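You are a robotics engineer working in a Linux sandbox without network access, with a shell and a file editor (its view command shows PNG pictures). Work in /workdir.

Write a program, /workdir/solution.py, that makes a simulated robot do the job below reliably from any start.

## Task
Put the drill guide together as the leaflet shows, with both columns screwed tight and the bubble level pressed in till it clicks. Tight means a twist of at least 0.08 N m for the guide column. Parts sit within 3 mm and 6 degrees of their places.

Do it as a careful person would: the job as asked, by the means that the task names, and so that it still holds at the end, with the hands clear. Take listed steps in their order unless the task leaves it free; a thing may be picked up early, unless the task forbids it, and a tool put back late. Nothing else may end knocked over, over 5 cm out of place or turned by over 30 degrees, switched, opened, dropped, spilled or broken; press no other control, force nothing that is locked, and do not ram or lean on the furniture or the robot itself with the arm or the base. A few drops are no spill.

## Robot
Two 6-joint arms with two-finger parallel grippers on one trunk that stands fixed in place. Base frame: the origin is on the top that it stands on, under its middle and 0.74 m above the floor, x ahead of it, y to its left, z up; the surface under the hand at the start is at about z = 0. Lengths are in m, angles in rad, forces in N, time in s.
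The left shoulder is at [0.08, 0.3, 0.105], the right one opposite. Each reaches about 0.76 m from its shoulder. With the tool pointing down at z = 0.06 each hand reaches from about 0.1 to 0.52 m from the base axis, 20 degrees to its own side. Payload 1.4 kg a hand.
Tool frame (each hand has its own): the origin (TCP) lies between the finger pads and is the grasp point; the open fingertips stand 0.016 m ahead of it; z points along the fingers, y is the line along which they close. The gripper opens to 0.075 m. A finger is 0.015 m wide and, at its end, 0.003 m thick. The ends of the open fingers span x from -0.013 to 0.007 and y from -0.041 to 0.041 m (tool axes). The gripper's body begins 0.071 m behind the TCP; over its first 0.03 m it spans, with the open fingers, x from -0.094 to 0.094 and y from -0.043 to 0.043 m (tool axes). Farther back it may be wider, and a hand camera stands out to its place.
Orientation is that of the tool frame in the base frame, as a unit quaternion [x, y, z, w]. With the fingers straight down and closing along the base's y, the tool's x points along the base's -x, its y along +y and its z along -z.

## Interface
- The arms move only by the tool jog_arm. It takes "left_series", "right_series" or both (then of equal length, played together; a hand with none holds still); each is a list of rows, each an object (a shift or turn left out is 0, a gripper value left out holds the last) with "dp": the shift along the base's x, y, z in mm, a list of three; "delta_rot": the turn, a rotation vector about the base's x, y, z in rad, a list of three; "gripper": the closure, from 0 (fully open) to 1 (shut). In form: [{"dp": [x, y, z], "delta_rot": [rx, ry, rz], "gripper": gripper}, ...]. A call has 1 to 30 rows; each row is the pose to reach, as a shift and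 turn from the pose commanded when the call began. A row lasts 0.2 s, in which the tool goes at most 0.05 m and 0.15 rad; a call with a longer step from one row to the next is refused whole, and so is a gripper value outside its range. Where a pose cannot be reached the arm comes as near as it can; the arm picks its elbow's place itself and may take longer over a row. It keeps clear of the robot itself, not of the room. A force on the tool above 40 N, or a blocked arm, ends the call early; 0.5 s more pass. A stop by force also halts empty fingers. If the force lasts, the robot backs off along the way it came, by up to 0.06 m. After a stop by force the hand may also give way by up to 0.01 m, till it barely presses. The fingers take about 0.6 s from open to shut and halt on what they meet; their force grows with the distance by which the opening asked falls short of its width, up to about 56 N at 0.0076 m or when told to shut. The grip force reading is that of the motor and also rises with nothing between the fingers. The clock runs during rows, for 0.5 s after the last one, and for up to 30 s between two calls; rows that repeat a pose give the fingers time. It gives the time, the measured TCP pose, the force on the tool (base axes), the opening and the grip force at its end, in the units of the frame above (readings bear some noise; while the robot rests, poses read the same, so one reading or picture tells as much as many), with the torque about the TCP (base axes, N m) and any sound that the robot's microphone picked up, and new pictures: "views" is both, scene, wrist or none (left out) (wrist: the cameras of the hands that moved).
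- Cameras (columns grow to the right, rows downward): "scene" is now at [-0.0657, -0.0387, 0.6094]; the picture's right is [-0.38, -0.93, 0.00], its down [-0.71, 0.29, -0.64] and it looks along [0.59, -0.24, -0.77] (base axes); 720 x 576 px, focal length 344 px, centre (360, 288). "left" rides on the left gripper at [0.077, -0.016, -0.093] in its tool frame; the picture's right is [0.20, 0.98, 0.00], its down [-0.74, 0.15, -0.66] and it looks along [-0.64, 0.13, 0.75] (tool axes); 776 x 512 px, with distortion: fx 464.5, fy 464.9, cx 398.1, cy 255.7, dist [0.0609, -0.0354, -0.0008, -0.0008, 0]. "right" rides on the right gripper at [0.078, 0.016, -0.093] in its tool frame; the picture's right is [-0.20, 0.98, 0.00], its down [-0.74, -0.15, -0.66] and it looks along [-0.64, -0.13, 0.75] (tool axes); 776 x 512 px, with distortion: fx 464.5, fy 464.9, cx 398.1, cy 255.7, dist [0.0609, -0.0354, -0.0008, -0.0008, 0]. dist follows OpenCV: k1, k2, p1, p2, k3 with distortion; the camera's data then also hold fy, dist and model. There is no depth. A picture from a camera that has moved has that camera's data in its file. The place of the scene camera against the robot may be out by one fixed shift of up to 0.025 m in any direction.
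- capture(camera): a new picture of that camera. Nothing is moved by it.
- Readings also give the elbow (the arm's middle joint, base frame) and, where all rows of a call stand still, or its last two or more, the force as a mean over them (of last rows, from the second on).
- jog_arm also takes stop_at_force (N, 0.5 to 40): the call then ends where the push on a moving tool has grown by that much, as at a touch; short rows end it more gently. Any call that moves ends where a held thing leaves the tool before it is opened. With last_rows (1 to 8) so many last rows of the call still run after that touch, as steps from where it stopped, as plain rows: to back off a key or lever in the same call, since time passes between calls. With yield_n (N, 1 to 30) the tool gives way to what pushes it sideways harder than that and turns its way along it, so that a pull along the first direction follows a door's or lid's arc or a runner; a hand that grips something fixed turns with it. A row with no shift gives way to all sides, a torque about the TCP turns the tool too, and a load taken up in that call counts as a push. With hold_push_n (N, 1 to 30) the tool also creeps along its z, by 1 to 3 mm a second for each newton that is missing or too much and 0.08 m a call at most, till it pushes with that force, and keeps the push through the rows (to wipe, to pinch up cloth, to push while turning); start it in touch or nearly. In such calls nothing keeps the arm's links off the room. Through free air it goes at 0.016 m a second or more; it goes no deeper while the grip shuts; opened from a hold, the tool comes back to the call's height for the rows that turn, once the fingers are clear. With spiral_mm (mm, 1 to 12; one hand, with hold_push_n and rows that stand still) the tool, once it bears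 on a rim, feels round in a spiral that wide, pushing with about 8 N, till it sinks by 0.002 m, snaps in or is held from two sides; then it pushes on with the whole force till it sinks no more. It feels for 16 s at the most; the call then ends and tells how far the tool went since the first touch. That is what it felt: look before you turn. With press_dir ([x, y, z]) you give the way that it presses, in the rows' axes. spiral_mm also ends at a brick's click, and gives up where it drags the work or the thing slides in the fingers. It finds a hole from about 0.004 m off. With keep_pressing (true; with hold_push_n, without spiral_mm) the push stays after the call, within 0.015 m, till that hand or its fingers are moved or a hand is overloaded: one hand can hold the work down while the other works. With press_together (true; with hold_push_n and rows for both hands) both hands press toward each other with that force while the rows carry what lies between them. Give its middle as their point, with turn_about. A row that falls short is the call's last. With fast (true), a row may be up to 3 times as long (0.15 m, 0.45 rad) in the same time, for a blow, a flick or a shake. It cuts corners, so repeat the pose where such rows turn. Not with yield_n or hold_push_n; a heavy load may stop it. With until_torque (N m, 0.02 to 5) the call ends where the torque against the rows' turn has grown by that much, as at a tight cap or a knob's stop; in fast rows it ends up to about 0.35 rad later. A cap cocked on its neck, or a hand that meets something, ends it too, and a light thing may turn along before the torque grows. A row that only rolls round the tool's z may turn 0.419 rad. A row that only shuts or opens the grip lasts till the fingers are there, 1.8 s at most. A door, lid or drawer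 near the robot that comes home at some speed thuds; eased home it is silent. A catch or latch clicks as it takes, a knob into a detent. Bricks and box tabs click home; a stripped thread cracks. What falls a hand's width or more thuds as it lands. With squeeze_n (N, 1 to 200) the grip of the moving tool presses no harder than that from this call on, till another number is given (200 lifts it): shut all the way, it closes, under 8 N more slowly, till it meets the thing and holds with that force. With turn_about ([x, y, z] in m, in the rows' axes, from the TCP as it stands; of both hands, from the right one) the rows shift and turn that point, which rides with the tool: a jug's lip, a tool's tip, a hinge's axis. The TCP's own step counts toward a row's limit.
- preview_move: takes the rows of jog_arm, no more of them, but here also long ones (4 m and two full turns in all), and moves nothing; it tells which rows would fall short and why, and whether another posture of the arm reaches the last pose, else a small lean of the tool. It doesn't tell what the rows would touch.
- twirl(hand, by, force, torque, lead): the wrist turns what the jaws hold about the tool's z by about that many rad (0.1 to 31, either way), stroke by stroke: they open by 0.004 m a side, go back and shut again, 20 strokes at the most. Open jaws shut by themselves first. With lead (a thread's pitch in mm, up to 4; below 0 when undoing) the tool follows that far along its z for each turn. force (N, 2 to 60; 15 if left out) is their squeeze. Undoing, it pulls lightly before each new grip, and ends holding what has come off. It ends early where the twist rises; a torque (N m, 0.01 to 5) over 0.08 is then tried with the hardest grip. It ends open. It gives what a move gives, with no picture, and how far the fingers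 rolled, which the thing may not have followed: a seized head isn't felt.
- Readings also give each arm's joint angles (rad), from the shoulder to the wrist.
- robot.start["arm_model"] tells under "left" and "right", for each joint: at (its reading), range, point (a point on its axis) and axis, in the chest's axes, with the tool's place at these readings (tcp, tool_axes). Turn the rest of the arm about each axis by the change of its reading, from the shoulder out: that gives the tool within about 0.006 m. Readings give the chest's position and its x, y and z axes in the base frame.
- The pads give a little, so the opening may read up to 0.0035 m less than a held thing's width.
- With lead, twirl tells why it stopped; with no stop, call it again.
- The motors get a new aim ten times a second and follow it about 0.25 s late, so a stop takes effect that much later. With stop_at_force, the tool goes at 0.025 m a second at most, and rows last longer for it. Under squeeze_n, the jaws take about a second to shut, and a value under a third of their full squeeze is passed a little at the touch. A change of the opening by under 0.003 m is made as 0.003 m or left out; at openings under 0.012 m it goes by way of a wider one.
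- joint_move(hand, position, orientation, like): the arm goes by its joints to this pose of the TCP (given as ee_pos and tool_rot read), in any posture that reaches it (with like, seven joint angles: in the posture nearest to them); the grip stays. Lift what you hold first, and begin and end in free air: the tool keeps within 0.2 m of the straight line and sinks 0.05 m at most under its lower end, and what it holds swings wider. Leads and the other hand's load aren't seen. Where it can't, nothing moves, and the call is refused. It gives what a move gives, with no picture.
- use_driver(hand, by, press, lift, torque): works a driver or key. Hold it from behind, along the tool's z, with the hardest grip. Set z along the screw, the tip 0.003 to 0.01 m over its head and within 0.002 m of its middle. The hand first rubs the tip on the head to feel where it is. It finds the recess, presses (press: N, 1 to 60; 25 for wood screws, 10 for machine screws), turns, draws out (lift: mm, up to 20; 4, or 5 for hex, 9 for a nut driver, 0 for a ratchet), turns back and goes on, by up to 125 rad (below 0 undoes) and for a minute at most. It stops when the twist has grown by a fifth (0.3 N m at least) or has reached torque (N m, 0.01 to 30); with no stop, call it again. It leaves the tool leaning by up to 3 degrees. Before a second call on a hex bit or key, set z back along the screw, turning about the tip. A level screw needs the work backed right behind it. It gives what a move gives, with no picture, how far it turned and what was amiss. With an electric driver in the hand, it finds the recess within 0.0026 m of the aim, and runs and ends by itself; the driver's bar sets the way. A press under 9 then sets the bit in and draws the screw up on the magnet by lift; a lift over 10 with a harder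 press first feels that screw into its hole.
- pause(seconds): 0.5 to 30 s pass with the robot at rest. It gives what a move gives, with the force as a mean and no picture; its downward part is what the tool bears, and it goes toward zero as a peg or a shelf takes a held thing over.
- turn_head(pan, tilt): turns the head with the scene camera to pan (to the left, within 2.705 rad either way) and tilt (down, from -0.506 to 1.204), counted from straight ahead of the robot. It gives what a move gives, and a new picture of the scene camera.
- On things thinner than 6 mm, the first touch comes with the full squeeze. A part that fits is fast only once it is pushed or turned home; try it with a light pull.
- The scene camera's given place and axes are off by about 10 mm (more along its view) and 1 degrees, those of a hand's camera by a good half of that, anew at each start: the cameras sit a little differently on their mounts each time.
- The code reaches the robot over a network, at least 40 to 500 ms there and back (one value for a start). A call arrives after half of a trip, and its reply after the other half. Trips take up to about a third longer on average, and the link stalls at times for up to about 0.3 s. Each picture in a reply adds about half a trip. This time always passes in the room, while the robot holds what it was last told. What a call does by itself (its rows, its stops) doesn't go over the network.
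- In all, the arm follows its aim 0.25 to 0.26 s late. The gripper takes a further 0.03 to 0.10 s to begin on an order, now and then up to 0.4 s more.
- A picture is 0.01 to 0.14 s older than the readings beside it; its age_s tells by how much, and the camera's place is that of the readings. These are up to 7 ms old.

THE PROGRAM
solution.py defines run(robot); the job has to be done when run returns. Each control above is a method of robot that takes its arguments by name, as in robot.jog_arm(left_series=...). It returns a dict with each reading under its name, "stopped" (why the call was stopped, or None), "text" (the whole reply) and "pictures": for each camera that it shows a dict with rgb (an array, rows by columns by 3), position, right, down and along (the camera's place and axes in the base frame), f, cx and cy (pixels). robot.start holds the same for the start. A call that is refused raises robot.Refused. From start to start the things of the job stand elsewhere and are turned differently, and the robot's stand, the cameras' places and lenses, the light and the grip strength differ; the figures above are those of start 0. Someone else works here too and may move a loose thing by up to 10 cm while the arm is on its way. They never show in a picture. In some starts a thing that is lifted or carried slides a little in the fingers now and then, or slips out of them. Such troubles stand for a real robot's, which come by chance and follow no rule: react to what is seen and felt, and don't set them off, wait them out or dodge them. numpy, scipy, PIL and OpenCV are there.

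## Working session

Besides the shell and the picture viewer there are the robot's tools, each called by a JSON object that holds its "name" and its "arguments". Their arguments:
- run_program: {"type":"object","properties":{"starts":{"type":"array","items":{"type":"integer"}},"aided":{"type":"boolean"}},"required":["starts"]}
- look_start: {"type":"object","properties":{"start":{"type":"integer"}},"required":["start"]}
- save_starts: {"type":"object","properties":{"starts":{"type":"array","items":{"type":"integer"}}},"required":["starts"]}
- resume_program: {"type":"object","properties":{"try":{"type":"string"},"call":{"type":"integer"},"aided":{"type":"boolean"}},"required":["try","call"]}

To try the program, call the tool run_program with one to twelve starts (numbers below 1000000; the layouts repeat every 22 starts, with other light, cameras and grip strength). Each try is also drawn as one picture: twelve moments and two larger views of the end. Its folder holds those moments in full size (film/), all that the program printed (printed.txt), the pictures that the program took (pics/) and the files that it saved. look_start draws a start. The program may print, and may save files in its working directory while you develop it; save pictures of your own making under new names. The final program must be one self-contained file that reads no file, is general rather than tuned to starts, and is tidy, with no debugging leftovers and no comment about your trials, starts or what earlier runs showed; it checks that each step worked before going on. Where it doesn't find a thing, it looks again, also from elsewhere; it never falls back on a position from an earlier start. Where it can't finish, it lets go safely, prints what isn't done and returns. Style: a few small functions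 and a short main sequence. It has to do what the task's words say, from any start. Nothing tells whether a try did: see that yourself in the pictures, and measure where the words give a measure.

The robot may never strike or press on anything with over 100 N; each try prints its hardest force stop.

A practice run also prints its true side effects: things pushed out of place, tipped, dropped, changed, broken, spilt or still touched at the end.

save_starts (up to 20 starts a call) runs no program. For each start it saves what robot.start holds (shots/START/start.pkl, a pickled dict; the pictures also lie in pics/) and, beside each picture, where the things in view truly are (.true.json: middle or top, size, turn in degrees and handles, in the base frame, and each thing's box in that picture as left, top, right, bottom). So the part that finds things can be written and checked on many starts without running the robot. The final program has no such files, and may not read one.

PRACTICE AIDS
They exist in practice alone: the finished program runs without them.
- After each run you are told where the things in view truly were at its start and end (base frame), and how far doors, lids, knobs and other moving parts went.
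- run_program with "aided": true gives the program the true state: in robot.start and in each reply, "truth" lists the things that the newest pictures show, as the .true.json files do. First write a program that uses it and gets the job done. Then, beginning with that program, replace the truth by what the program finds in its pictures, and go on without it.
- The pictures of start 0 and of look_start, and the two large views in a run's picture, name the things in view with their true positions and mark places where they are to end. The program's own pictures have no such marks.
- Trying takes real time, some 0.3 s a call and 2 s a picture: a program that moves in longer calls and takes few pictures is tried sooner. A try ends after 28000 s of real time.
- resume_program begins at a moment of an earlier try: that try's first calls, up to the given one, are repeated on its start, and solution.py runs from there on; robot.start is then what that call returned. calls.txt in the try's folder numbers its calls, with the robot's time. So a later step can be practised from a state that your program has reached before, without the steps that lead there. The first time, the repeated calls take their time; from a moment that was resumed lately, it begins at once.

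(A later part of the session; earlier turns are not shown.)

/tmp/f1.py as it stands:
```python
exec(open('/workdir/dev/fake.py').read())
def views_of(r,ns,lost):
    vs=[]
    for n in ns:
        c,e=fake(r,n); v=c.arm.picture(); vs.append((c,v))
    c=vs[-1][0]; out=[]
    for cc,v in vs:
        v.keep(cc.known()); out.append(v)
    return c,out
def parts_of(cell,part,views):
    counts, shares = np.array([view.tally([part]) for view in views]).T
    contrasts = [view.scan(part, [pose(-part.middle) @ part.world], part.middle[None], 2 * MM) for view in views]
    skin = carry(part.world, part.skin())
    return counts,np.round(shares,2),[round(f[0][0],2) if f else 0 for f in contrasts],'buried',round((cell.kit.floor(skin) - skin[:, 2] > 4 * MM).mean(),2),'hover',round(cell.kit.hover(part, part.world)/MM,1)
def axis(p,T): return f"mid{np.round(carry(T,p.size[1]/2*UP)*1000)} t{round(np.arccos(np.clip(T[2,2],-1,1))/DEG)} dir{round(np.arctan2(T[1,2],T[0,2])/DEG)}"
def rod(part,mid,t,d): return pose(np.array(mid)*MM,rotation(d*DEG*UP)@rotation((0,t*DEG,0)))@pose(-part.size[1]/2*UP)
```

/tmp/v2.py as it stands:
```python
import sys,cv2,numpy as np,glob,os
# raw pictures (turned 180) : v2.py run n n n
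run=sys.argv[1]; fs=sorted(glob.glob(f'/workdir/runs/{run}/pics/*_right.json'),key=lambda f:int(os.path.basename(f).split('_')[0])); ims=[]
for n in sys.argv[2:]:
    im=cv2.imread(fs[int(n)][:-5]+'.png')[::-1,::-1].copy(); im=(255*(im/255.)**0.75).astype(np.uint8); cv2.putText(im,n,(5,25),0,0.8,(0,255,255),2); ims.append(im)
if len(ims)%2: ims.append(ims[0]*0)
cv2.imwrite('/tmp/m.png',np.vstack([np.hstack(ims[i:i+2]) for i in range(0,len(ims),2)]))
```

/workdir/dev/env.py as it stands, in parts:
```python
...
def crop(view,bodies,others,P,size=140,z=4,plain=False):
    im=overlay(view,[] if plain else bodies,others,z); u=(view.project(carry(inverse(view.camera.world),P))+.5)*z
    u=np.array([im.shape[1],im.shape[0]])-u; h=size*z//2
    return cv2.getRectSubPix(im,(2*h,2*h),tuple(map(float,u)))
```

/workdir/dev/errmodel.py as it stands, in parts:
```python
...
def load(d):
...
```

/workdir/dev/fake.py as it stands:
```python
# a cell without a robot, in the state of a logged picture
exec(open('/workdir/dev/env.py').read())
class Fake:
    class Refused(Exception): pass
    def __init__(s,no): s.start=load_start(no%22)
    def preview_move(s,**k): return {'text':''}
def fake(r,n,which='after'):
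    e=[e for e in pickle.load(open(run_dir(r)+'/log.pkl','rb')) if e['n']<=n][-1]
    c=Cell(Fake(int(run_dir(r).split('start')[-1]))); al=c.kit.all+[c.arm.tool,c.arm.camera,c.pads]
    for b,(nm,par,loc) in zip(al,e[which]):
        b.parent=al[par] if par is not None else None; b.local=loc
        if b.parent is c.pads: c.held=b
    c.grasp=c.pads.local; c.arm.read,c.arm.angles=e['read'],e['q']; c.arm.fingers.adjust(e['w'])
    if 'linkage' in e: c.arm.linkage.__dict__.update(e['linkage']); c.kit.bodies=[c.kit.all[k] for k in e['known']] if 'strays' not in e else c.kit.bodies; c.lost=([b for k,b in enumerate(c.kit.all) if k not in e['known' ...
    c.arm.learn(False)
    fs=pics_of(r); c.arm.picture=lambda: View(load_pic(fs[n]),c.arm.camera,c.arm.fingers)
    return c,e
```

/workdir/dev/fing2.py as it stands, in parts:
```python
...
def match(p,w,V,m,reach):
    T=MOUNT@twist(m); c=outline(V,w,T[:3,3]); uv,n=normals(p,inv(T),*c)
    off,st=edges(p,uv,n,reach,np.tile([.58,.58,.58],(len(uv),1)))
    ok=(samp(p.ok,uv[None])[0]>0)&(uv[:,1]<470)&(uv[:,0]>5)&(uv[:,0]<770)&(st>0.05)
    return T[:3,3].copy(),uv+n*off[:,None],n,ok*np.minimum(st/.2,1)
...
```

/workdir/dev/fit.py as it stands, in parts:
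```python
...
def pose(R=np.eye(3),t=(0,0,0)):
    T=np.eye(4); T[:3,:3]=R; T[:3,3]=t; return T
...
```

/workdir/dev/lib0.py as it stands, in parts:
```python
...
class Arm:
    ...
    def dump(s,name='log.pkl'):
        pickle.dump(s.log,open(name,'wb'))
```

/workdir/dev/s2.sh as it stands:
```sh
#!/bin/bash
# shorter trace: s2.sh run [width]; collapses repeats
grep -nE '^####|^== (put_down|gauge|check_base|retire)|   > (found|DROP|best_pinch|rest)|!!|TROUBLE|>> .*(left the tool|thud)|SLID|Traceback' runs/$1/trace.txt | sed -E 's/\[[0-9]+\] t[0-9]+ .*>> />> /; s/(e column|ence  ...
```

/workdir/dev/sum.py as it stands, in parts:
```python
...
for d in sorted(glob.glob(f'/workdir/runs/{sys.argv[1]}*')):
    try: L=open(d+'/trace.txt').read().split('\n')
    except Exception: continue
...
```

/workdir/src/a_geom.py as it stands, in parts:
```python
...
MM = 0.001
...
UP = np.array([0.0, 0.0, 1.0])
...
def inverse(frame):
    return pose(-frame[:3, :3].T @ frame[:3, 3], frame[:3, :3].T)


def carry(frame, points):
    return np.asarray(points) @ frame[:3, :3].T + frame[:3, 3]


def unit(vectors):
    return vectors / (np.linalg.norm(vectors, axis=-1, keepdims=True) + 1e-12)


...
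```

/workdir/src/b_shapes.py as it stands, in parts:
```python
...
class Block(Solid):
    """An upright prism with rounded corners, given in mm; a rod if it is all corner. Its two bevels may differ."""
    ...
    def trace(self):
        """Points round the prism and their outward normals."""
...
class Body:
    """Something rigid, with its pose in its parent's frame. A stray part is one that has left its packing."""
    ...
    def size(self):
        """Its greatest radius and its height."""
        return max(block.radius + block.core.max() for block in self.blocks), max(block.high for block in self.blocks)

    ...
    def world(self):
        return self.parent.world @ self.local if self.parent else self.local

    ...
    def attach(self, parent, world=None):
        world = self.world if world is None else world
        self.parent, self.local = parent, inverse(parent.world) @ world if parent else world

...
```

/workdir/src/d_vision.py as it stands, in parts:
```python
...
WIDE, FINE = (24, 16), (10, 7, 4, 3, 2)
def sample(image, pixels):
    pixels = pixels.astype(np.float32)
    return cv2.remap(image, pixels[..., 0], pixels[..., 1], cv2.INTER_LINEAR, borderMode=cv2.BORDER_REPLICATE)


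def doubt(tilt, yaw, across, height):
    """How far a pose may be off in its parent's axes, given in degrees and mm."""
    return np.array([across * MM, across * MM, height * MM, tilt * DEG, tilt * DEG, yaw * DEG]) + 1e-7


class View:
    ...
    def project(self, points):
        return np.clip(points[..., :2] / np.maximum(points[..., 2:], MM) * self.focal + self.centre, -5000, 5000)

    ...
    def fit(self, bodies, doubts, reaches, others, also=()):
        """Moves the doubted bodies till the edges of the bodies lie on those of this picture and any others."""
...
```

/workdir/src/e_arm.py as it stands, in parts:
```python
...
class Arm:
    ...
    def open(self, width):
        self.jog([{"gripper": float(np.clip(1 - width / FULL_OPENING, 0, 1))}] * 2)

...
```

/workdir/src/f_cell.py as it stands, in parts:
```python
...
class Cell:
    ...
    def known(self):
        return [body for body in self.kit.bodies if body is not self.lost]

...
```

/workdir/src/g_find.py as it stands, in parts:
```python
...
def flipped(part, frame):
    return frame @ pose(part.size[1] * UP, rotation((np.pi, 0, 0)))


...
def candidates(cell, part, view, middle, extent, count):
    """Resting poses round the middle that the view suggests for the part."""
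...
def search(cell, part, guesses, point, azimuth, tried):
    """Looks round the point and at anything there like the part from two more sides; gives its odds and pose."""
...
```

View /tmp/m.png

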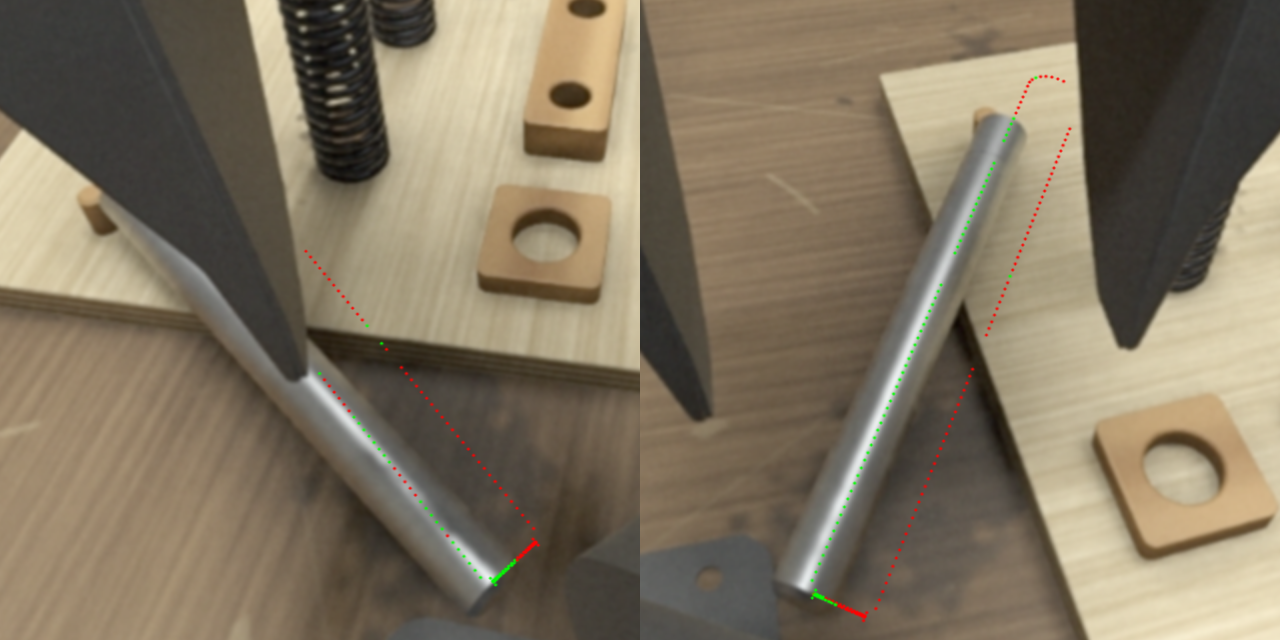

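```bash
cd /workdir; cat > /tmp/f3.py <<'E'
exec(open('/tmp/f1.py').read())
import time
c,vs=views_of('036_start102',(146,147),None); p=c.lost
s,f=match(c,p,rod(p,(144,-171,20),100,-123),vs)
ac=unit(np.cross(f[:3,2],UP)); up=np.cross(ac,f[:3,2])
for a,b in ((1,0),(-1,0),(0,1),(0,-1),(.7,.7),(-.7,.7),(.7,-.7),(-.7,-.7),(1.6,0),(-1.6,0)):
    t=time.time(); s,g=match(c,p,pose(8*MM*(a*ac+b*up))@f,vs); print(a,b,round(s,2),axis(p,g),parts_of(c,p,vs)[1:3],round(time.time()-t,2))
t=time.time()
for v in vs:
    for st in candidates(c,p,v,carry(f,.075*UP),0.04,4): s,g=match(c,p,st,vs); print(axis(p,st),'->',round(s,2),axis(p,g))
print(time.time()-t)
E
python /tmp/f3.py; python /tmp/v2.py 036_start101 155 156 262 263
```

```text
1 0 0.34 mid[ 140. -170.   24.] t105 dir-119 (array([0.22, 0.54]), [np.float64(0.2), np.float64(0.56)]) 0.09
-1 0 0.39 mid[ 144. -171.   20.] t100 dir-123 (array([0.23, 0.49]), [np.float64(0.25), np.float64(0.57)]) 0.09
0 1 0.39 mid[ 144. -171.   21.] t101 dir-123 (array([0.25, 0.49]), [np.float64(0.24), np.float64(0.56)]) 0.1
0 -1 0.38 mid[ 144. -171.   20.] t100 dir-123 (array([0.21, 0.48]), [np.float64(0.25), np.float64(0.56)]) 0.1
0.7 0.7 0.39 mid[ 144. -171.   21.] t100 dir-123 (array([0.25, 0.48]), [np.float64(0.25), np.float64(0.57)]) 0.09
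-0.7 0.7 0.39 mid[ 144. -171.   21.] t101 dir-123 (array([0.23, 0.49]), [np.float64(0.24), np.float64(0.56)]) 0.1
0.7 -0.7 0.39 mid[ 144. -171.   20.] t100 dir-123 (array([0.25, 0.48]), [np.float64(0.25), np.float64(0.57)]) 0.1
-0.7 -0.7 0.39 mid[ 144. -171.   20.] t100 dir-123 (array([0.23, 0.48]), [np.float64(0.25), np.float64(0.57)]) 0.1
1.6 0 0.36 mid[ 129. -162.   20.] t99 dir-123 (array([0.25, 0.44]), [np.float64(0.32), np.float64(0.42)]) 0.1
-1.6 0 0.39 mid[ 144. -171.   20.] t100 dir-123 (array([0.23, 0.49]), [np.float64(0.25), np.float64(0.57)]) 0.1
mid[ 141. -159.    8.] t90 dir55 -> -0.21 mid[ 148. -151.   -4.] t74 dir55
mid[ 180. -210.   20.] t90 dir179 -> 0.35 mid[ 186. -204.   17.] t92 dir-177
mid[ 108. -207.    8.] t90 dir55 -> -0.26 mid[ 114. -203.   -5.] t89 dir57
mid[ 168. -210.   20.] t90 dir0 -> 0.3 mid[ 171. -205.   17.] t87 dir3
mid[ 138. -156.    8.] t90 dir60 -> -0.12 mid[ 148. -152.    0.] t74 dir54
mid[ 150. -138.    8.] t90 dir64 -> 0.29 mid[ 157. -147.   16.] t86 dir58
mid[ 144. -168.   75.] t0 dir0 -> 0.32 mid[ 144. -165.   76.] t4 dir-121
mid[ 183. -210.   20.] t90 dir174 -> 0.3 mid[ 189. -207.   16.] t90 dir176
6.108383893966675
```

View /tmp/m.png

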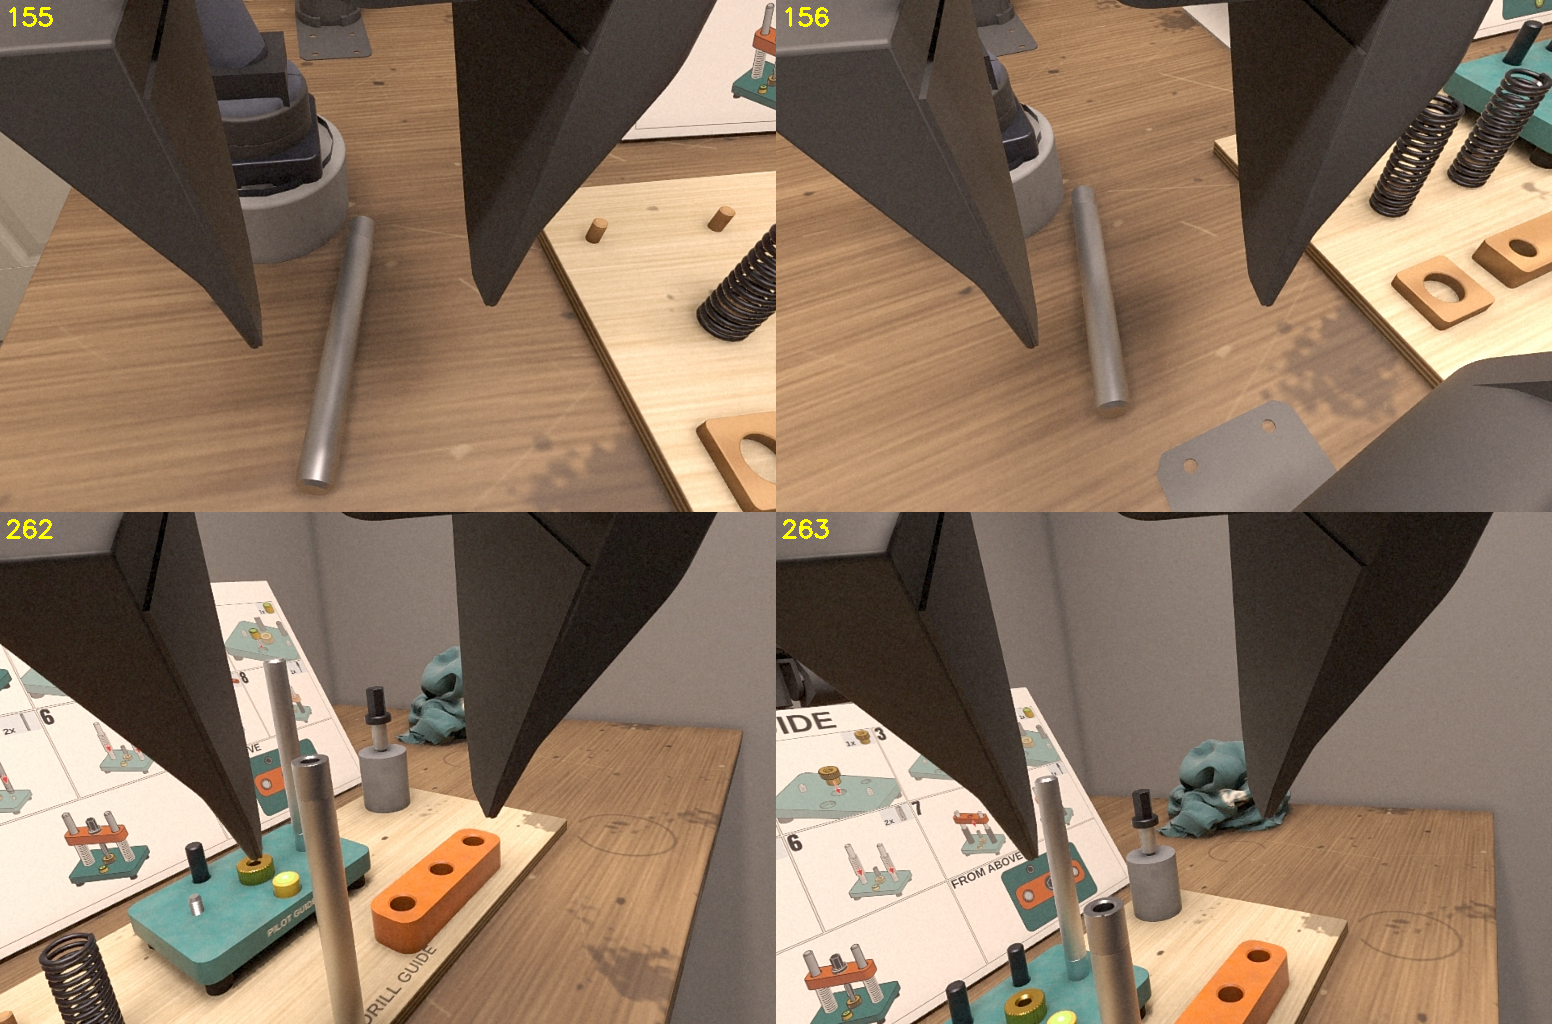

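```bash
cd /workdir; cat > /tmp/f4.py <<'E'
exec(open('/tmp/f1.py').read())
import re
cases=[]
for d in sorted(glob.glob('/workdir/runs/036_*')):
    r=os.path.basename(d); txt=open(d+'/trace.txt').read().split('\n'); pics=[]; incol=False
    for i,l in enumerate(txt):
        if l.startswith('== find'): incol='column' in l; pics=[]
        if incol and l.startswith('  pic'): pics.append(int(l.split()[0][3:]))
        if incol and '> found' in l:
            n=pics[-1]; c,e=fake(r,n+1); cols=c.kit.parts['column']
            m=np.array([float(x) for x in re.search(r'mid\[(.*?)\]',l).group(1).split()])*MM
            k=int(np.argmin([np.linalg.norm(p.middle-m) for p in cols])); cases.append((r,pics[-3:],k,cols[k].world.copy(),re.sub(r'\s+',' ',l)))
pickle.dump(cases,open('/tmp/colcases.pkl','wb'))
rows=[]
for j,(r,ns,k,W,l) in enumerate(cases):
    c,vs=views_of(r,ns,None); p=c.kit.parts['column'][k]; p.attach(None,W); ims=[]
    for v in vs:
        eye=v.camera.world[:3,3]; top=carry(inverse(W),eye)[2]>.075; P=carry(W,.1502*top*UP); cs=abs(unit(eye-P)@W[:3,2])
        im=crop(v,[p],c.known(),P,60,3,True); cv2.putText(im,f"{j} {'top' if top else 'foot'} {cs:.2f}",(3,15),0,0.5,(0,255,255),1); ims.append(im)
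    rows.append(np.hstack(ims)); print(j,r,ns,l[9:130])
while len(rows)%3: rows.append(rows[0]*0)
cv2.imwrite('/tmp/m.png',np.vstack([np.hstack(rows[i:i+3]) for i in range(0,len(rows),3)]))
E
python /tmp/f4.py | sed 's/e column //g'
```

```text
0 036_start101 [79, 80, 81] mid[262. -50. 96.] t0 dir-63 TRUE [187. -66. 87.] y-1.0 t0 | [261. -67. 87.] y2.0 t0 cpu 39
1 036_start101 [131, 132, 133] mid[ 36. -70. 9.] t89 dir-109 TRUE [ 37. -105. 8.] y165.0 t90 | [ 459. -104. 117.] y-21.0 t0 cpu 128
2 036_start101 [142, 143, 144] mid[ 36. -70. 9.] t89 dir-109 TRUE [ 37. -105. 8.] y165.0 t90 | [ 459. -104. 117.] y-21.0 t0 cpu 113
3 036_start101 [154, 155, 156] mid[ 36. -70. 8.] t90 dir71 TRUE [ 37. -105. 8.] y165.0 t90 | [ 459. -104. 117.] y-21.0 t0 cpu 107
4 036_start101 [261, 262, 263] mid[ 358. -219. 86.] t0 dir-156 TRUE [ 370. -229. 87.] y155.0 t180 | [ 459. -104. 117.] y-21.0 t0 cpu 6
5 036_start101 [312, 313, 314] mid[368. 15. 14.] t85 dir-163 TRUE [362. 5. 14.] y129.0 t85 | [ 459. -103. 117.] y-21.0 t0 cpu 102
6 036_start102 [96, 97, 98] mid[251. -80. 88.] t0 dir-92 TRUE [177. -88. 87.] y3.0 t0 | [252. -84. 87.] y-1.0 t0 cpu 35
7 036_start104 [82, 83, 84] mid[ 184. -114. 20.] t90 dir34 TRUE [179. -78. 87.] y-1.0 t0 | [ 185. -134. 20.] y-52.0 t90 cpu 116
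8 036_start104 [194, 195, 196] mid[ 353. -231. 87.] t180 dir42 TRUE [179. -78. 87.] y-1.0 t0 | [ 362. -238. 87.] y-49.0 t180 cpu 56
9 036_start105 [114, 115, 116] mid[177. -68. 85.] t0 dir-44 TRUE [175. -70. 87.] y-9.0 t0 | [ 448. -105. 117.] y-9.0 t0 cpu 42
10 036_start106 [112, 113, 114] mid[179. -99. 85.] t0 dir-86 TRUE [179. -88. 87.] y3.0 t0 | [ 454. -106. 117.] y-5.0 t0 cpu 38
11 036_start107 [122, 123, 124] mid[181. -52. 85.] t0 dir96 TRUE [184. -36. 87.] y-11.0 t0 | [454. -93. 117.] y-31.0 t0 cpu 41
12 036_start109 [119, 120, 121] mid[181. -42. 85.] t0 dir62 TRUE [184. -45. 87.] y-6.0 t0 | [455. -92. 117.] y-11.0 t0 cpu 41
```

View /tmp/m.png

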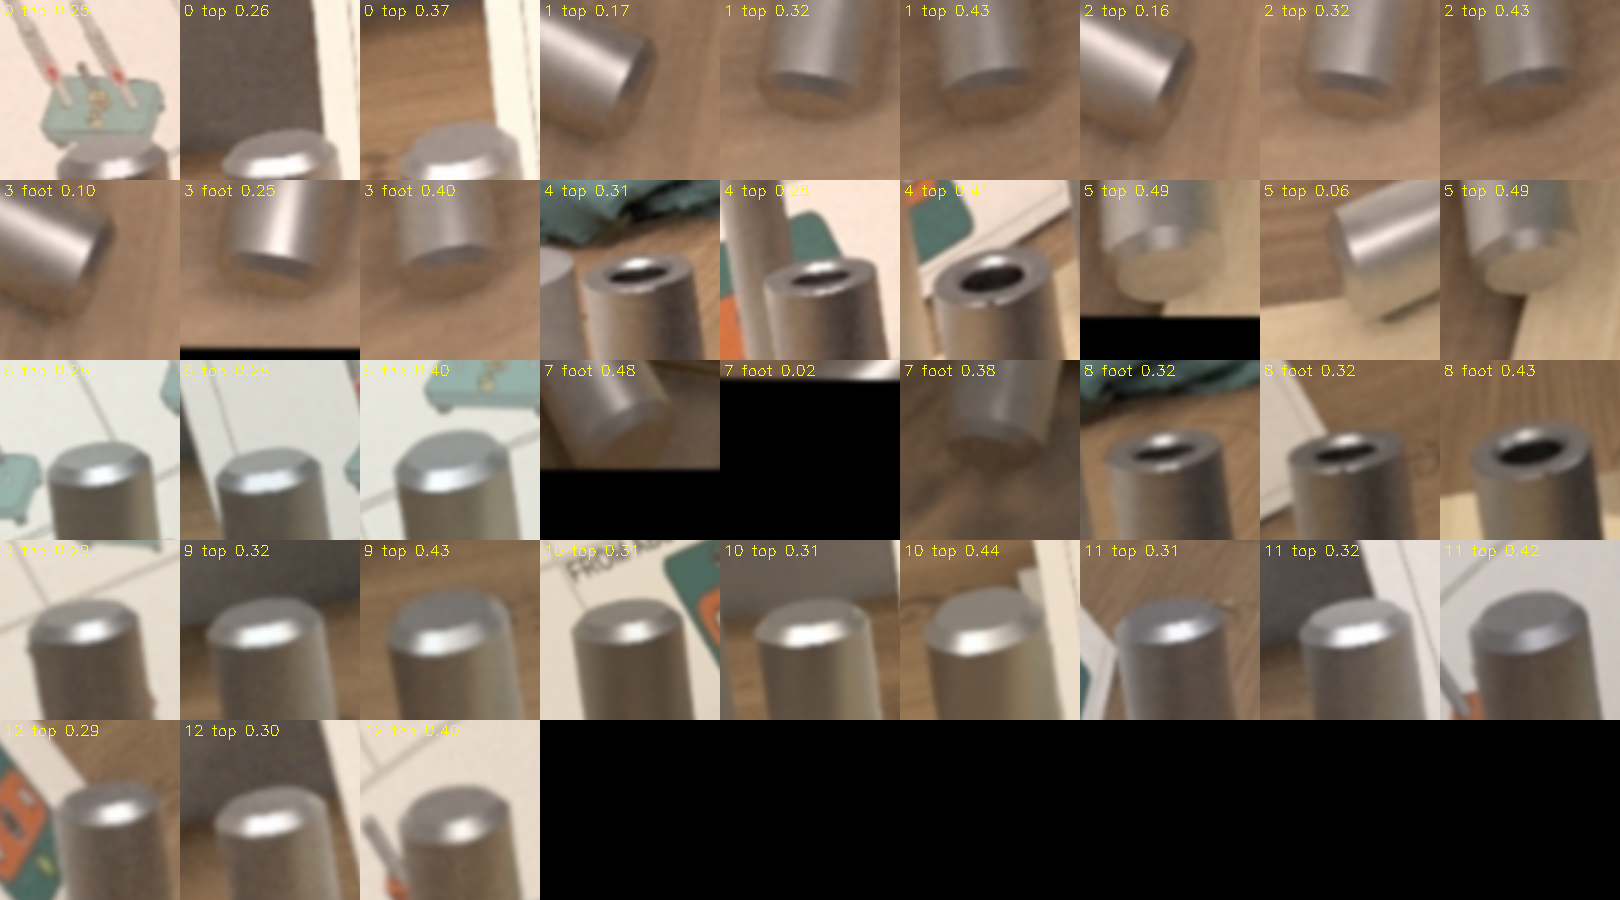

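```bash
cd /workdir; cat > /tmp/f5.py <<'E'
exec(open('/tmp/f1.py').read())
def darkness(view,frame):
    angles=np.arange(8)*np.pi/4; circle=np.c_[np.cos(angles),np.sin(angles),np.zeros(8)]
    middles=(np.mgrid[-2:3,-2:3,-10:10:0.5].reshape(3,-1).T)[:,None]
    inner,ring=(sample(view.rgb,view.project(carry(inverse(view.camera.world)@frame,(middles+r*circle)*MM))).mean(2) for r in (1.5,6))
    return (inner.mean(1)/(ring.min(1)+1)).min()
for j,(r,ns,k,W,l) in enumerate(pickle.load(open('/tmp/colcases.pkl','rb'))):
    c,vs=views_of(r,ns,None); p=c.kit.parts['column'][k]; out=[]
    for v in vs:
        top=carry(inverse(W),v.camera.world[:3,3])[2]>.075; out.append(round(float(darkness(v,flipped(p,W) if top else W)),2))
    print(j,out,'HOLE' if j in(4,8) else '')
STEEL=(0.7,0,-0.7)
def match2(c,p,start,vs,tint=STEEL,rad=7.5,fine=(4,3,2)):
    pivot=Body('pivot',None,pose(carry(start,p.size[1]/2*UP))); p.attach(pivot,start)
    twin=Body('rod',p,blocks=[Block(rad,0,150,tint,bevel=1,gap=2)])
    vs[0].fit([twin],{pivot:doubt(8,6,6,6)},WIDE+(10,7),c.known(),vs[1:]); a=axis(p,p.world)
    g=dict(globals()); globals().update(WIDE=(),FINE=fine); r=match(c,p,p.world,vs); globals().update(WIDE=g['WIDE'],FINE=g['FINE']); return r,a
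for r,ns,mid in (('036_start102',(146,147),(144,-165,15)),('036_start102',(169,170),(144,-165,15)),('036_start101',(131,132),(36,-70,9)),('036_start101',(312,313),(368,15,14)),('036_start104',(82,83),(184,-114,20))):
    c,vs=views_of(r,ns,None); p=c.lost; print(r,ns)
    for v in vs:
        for st in candidates(c,p,v,np.array(mid)*MM,0.04,2):
            s,g=match(c,p,st,vs); (s2,g2),a=match2(c,p,st,vs); print('  ',axis(p,st),'|',round(s,2),axis(p,g),'|',a,round(s2,2),axis(p,g2))
E
python /tmp/f5.py | sed -E 's/mid//g; s/ +/ /g; s/\.( |\])/\1/g'
```

```text
0 [0.91, 0.96, 0.99] 
1 [0.87, 0.84, 0.89] 
2 [0.89, 0.81, 0.91] 
3 [0.97, 0.11, 0.92] 
4 [0.22, 0.31, 0.13] HOLE
5 [0.0, 0.96, 1.08] 
6 [0.95, 0.99, 0.94] 
7 [0.0, 0.0, 0.93] 
8 [0.27, 0.22, 0.11] HOLE
9 [0.94, 1.01, 1.02] 
10 [0.97, 1.0, 0.94] 
11 [0.9, 0.94, 0.94] 
12 [0.95, 0.95, 0.96] 
036_start102 (146, 147)
 [ 141 -159 8] t90 dir55 | -0.19 [ 149 -151 -3] t73 dir55 | [ 139 -157 10] t88 dir60 0.37 [ 139 -155 11] t89 dir60
 [ 120 -189 8] t90 dir55 | -0.3 [ 123 -190 -5] t89 dir57 | [ 119 -188 9] t89 dir56 0.33 [ 119 -190 10] t88 dir56
 [ 138 -156 8] t90 dir60 | -0.21 [ 148 -151 -4] t74 dir55 | [ 139 -155 9] t90 dir60 0.27 [ 139 -155 9] t91 dir60
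 [ 147 -138 8] t90 dir60 | -0.05 [ 151 -143 5] t94 dir51 | [ 149 -139 8] t90 dir60 0.22 [ 148 -140 10] t90 dir60
036_start102 (169, 170)
 [ 141 -159 8] t90 dir55 | -0.1 [ 147 -150 1] t80 dir55 | [ 138 -157 10] t88 dir60 0.42 [ 137 -157 8] t85 dir59
 [ 123 -183 8] t90 dir55 | -0.36 [ 125 -182 -7] t83 dir55 | [ 123 -183 10] t85 dir58 0.49 [ 123 -183 12] t82 dir58
 [ 144 -144 8] t90 dir60 | -0.16 [ 148 -149 0] t80 dir55 | [ 145 -144 9] t89 dir60 0.42 [ 143 -148 9] t85 dir59
 [ 120 -192 8] t90 dir64 | -0.06 [ 121 -192 -1] t89 dir57 | [ 118 -191 9] t91 dir62 0.39 [ 118 -190 10] t94 dir61
036_start101 (131, 132)
 [ 36 -70 8] t90 dir69 | 0.75 [ 36 -70 9] t90 dir71 | [ 36 -69 9] t91 dir71 0.75 [ 36 -70 9] t90 dir71
 [ 33 -40 8] t90 dir73 | 0.34 [ 32 -46 11] t91 dir77 | [ 29 -39 8] t88 dir74 0.34 [ 29 -39 10] t88 dir74
 [ 36 -70 8] t90 dir73 | 0.75 [ 36 -70 9] t90 dir71 | [ 36 -69 9] t91 dir71 0.75 [ 36 -70 9] t90 dir71
 [ 24 -106 75] t0 dir0 | 0.36 [ 26 -103 73] t4 dir-135 | [ 27 -106 74] t2 dir58 0.37 [ 27 -106 74] t2 dir75
036_start101 (312, 313)
 [371 18 8] t90 dir18 | 0.72 [369 16 14] t94 dir17 | [373 13 6] t87 dir23 0.31 [371 12 7] t87 dir23
 [335 6 8] t90 dir18 | 0.71 [352 11 15] t95 dir18 | [338 -1 3] t88 dir24 -0.09 [339 0 2] t88 dir24
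 [365 21 8] t90 dir14 | 0.72 [369 16 14] t95 dir17 | [369 17 5] t91 dir17 0.55 [368 16 5] t89 dir17
 [335 12 8] t90 dir14 | 0.72 [353 11 15] t94 dir18 | [337 7 5] t90 dir16 0.33 [336 7 5] t88 dir17
036_start104 (82, 83)
 [ 187 -111 20] t90 dir32 | 0.71 [ 184 -114 20] t90 dir34 | [ 184 -114 19] t89 dir34 0.72 [ 184 -114 20] t90 dir34
 [208 -96 20] t90 dir32 | 0.46 [208 -98 20] t90 dir34 | [208 -97 20] t89 dir34 0.46 [208 -98 20] t90 dir34
 [ 196 -123 42] t107 dir46 | 0.24 [ 188 -130 44] t110 dir48 | [ 194 -123 42] t107 dir45 0.35 [ 194 -123 40] t106 dir45
 [ 145 -132 8] t90 dir37 | 0.21 [ 152 -136 11] t91 dir40 | [ 145 -132 8] t91 dir36 0.17 [ 146 -132 8] t91 dir35
```

```bash
cd /workdir; cat > /tmp/f6.py <<'E'
src=open('/tmp/f5.py').read(); exec(open('/tmp/f1.py').read()); exec(src[src.index('STEEL='):src.index('for r,ns,mid')])
for ns in ((146,147),(169,170)):
    c,vs=views_of('036_start102',ns,None); p=c.lost; res=[]
    for t in (83,80):
      for dz in (-2,2):
        for da in (-8,0,8):
            st=rod(p,(141+da*.5,-160+da*.85,17+dz),t,59); (s,g),a=match2(c,p,st,vs); res.append((s,g))
            g0=dict(globals()); globals().update(WIDE=(),FINE=(4,3,2)); res.append(match(c,p,st,vs)); globals().update(WIDE=g0['WIDE'],FINE=g0['FINE'])
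    print([round(x[0],2) for x in res]); s,g=max(res,key=first); print(round(s,2),axis(p,g))
    globals().update(WIDE=(),FINE=(2,)); match(c,p,g,vs); globals().update(WIDE=g0['WIDE'],FINE=g0['FINE'])
cv2.imwrite('/tmp/m.png',np.hstack([crop(v,[p],c.known(),p.middle,320,2) for v in vs]))
E
python /tmp/f6.py | sed 's/np.float64//g'; dev/s2.sh 036_start101 130 | tail -12 | cut -c1-130
```

```text
[(0.5), (0.26), (0.6), (0.27), (0.59), (0.34), (0.48), (0.39), (0.6), (0.45), (0.44), (0.42), (0.48), (0.25), (0.59), (0.23), (0.6), (0.3), (0.45), (0.4), (0.58), (0.45), (0.6), (0.32)]
0.6 mid[ 141. -155.   16.] t83 dir58
[(0.62), (0.48), (0.64), (0.45), (0.64), (0.45), (0.61), (0.49), (0.65), (0.5), (0.65), (0.43), (0.62), (0.36), (0.64), (0.47), (0.64), (0.41), (0.62), (0.48), (0.64), (0.51), (0.65), (0.55)]
0.65 mid[ 140. -156.   17.] t83 dir58
1221: >> heard: thud
1228: !! leave_seated the column is not where it should be
1264: > found mid[368. 15. 14.] t85 dir-163 TRUE [362. 5. 14.] y129.0 t85 | [ 459. -103. 117.] y-21.0 t0 cpu 102
1268: > best_pinch at 105 az 17 lean 55 tool tilt 30 cpu 17.9
1282:== put_down column
1283: > rest 1.0 mid[ 360. -215. 87.] t0 dir-96
1295:== check_base
1304: !! carry_over a pose is out of reach or leaves the hand no room
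1415: !! find the column was not found
1524: !! find the column was not found
1525:TROUBLE the column was not found
1526:== retire
```

View /tmp/m.png

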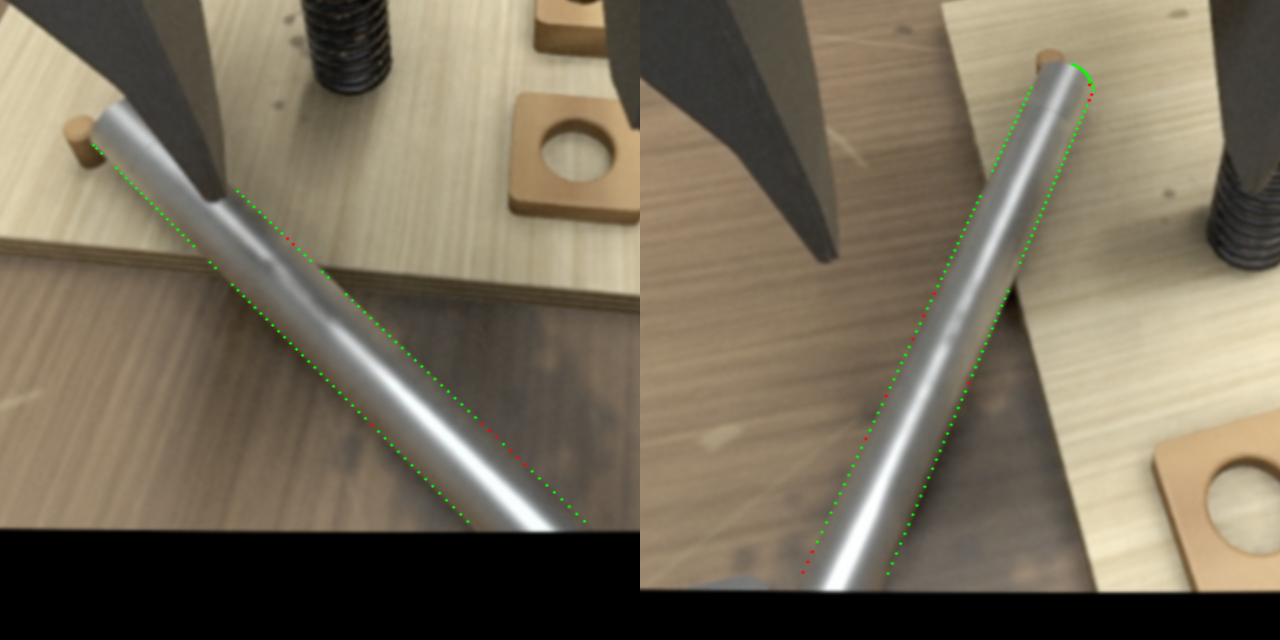

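```bash
cd /workdir; sed -n '940,1052p' runs/036_start105/trace.txt | grep -E 'pic[0-9]+|polish|found|DROP' | awk '{if($1==">")print; else printf "%s ", $1}' | cut -c1-110; N=$(sed -n '957,1000p' runs/036_start105/trace.txt | grep -oE 'pic[0-9]+' | head -4 | tr -d 'pic' | tr '\n' ' '); python /tmp/v2.py 036_start105 $N; echo $N
```

```text
pic216 pic217 pic218 pic219 pic220    > DROP mid[598. -60. 202.] t1 dir143 w 0.0
pic221 pic222 pic223    > polish 0.44 mid[598. -24.  46.] t98 dir5
pic224 pic225 pic226    > polish 0.28 mid[543.  33.   4.] t78 dir-163
pic227 pic228 pic229    > polish 0.47 mid[619.  -5.  36.] t64 dir-63
pic230 pic231 pic232    > polish 0.32 mid[422. -68.  83.] t111 dir-112
pic233 pic234 pic235    > polish 0.39 mid[583. -39.  43.] t72 dir-96
pic236 pic237 pic238 pic239    > polish 0.16 mid[617.  17.  12.] t110 dir-4
pic240 pic241 pic242 pic243 pic244    > polish 0.44 mid[617. -54.  82.] t174 dir180
pic245    > found mid[619.  -5.  36.] t64 dir-63 TRUE  spindle [623. -63. 126.] y12.0 t23 cpu 867
pic246 
221 222 223 224
```

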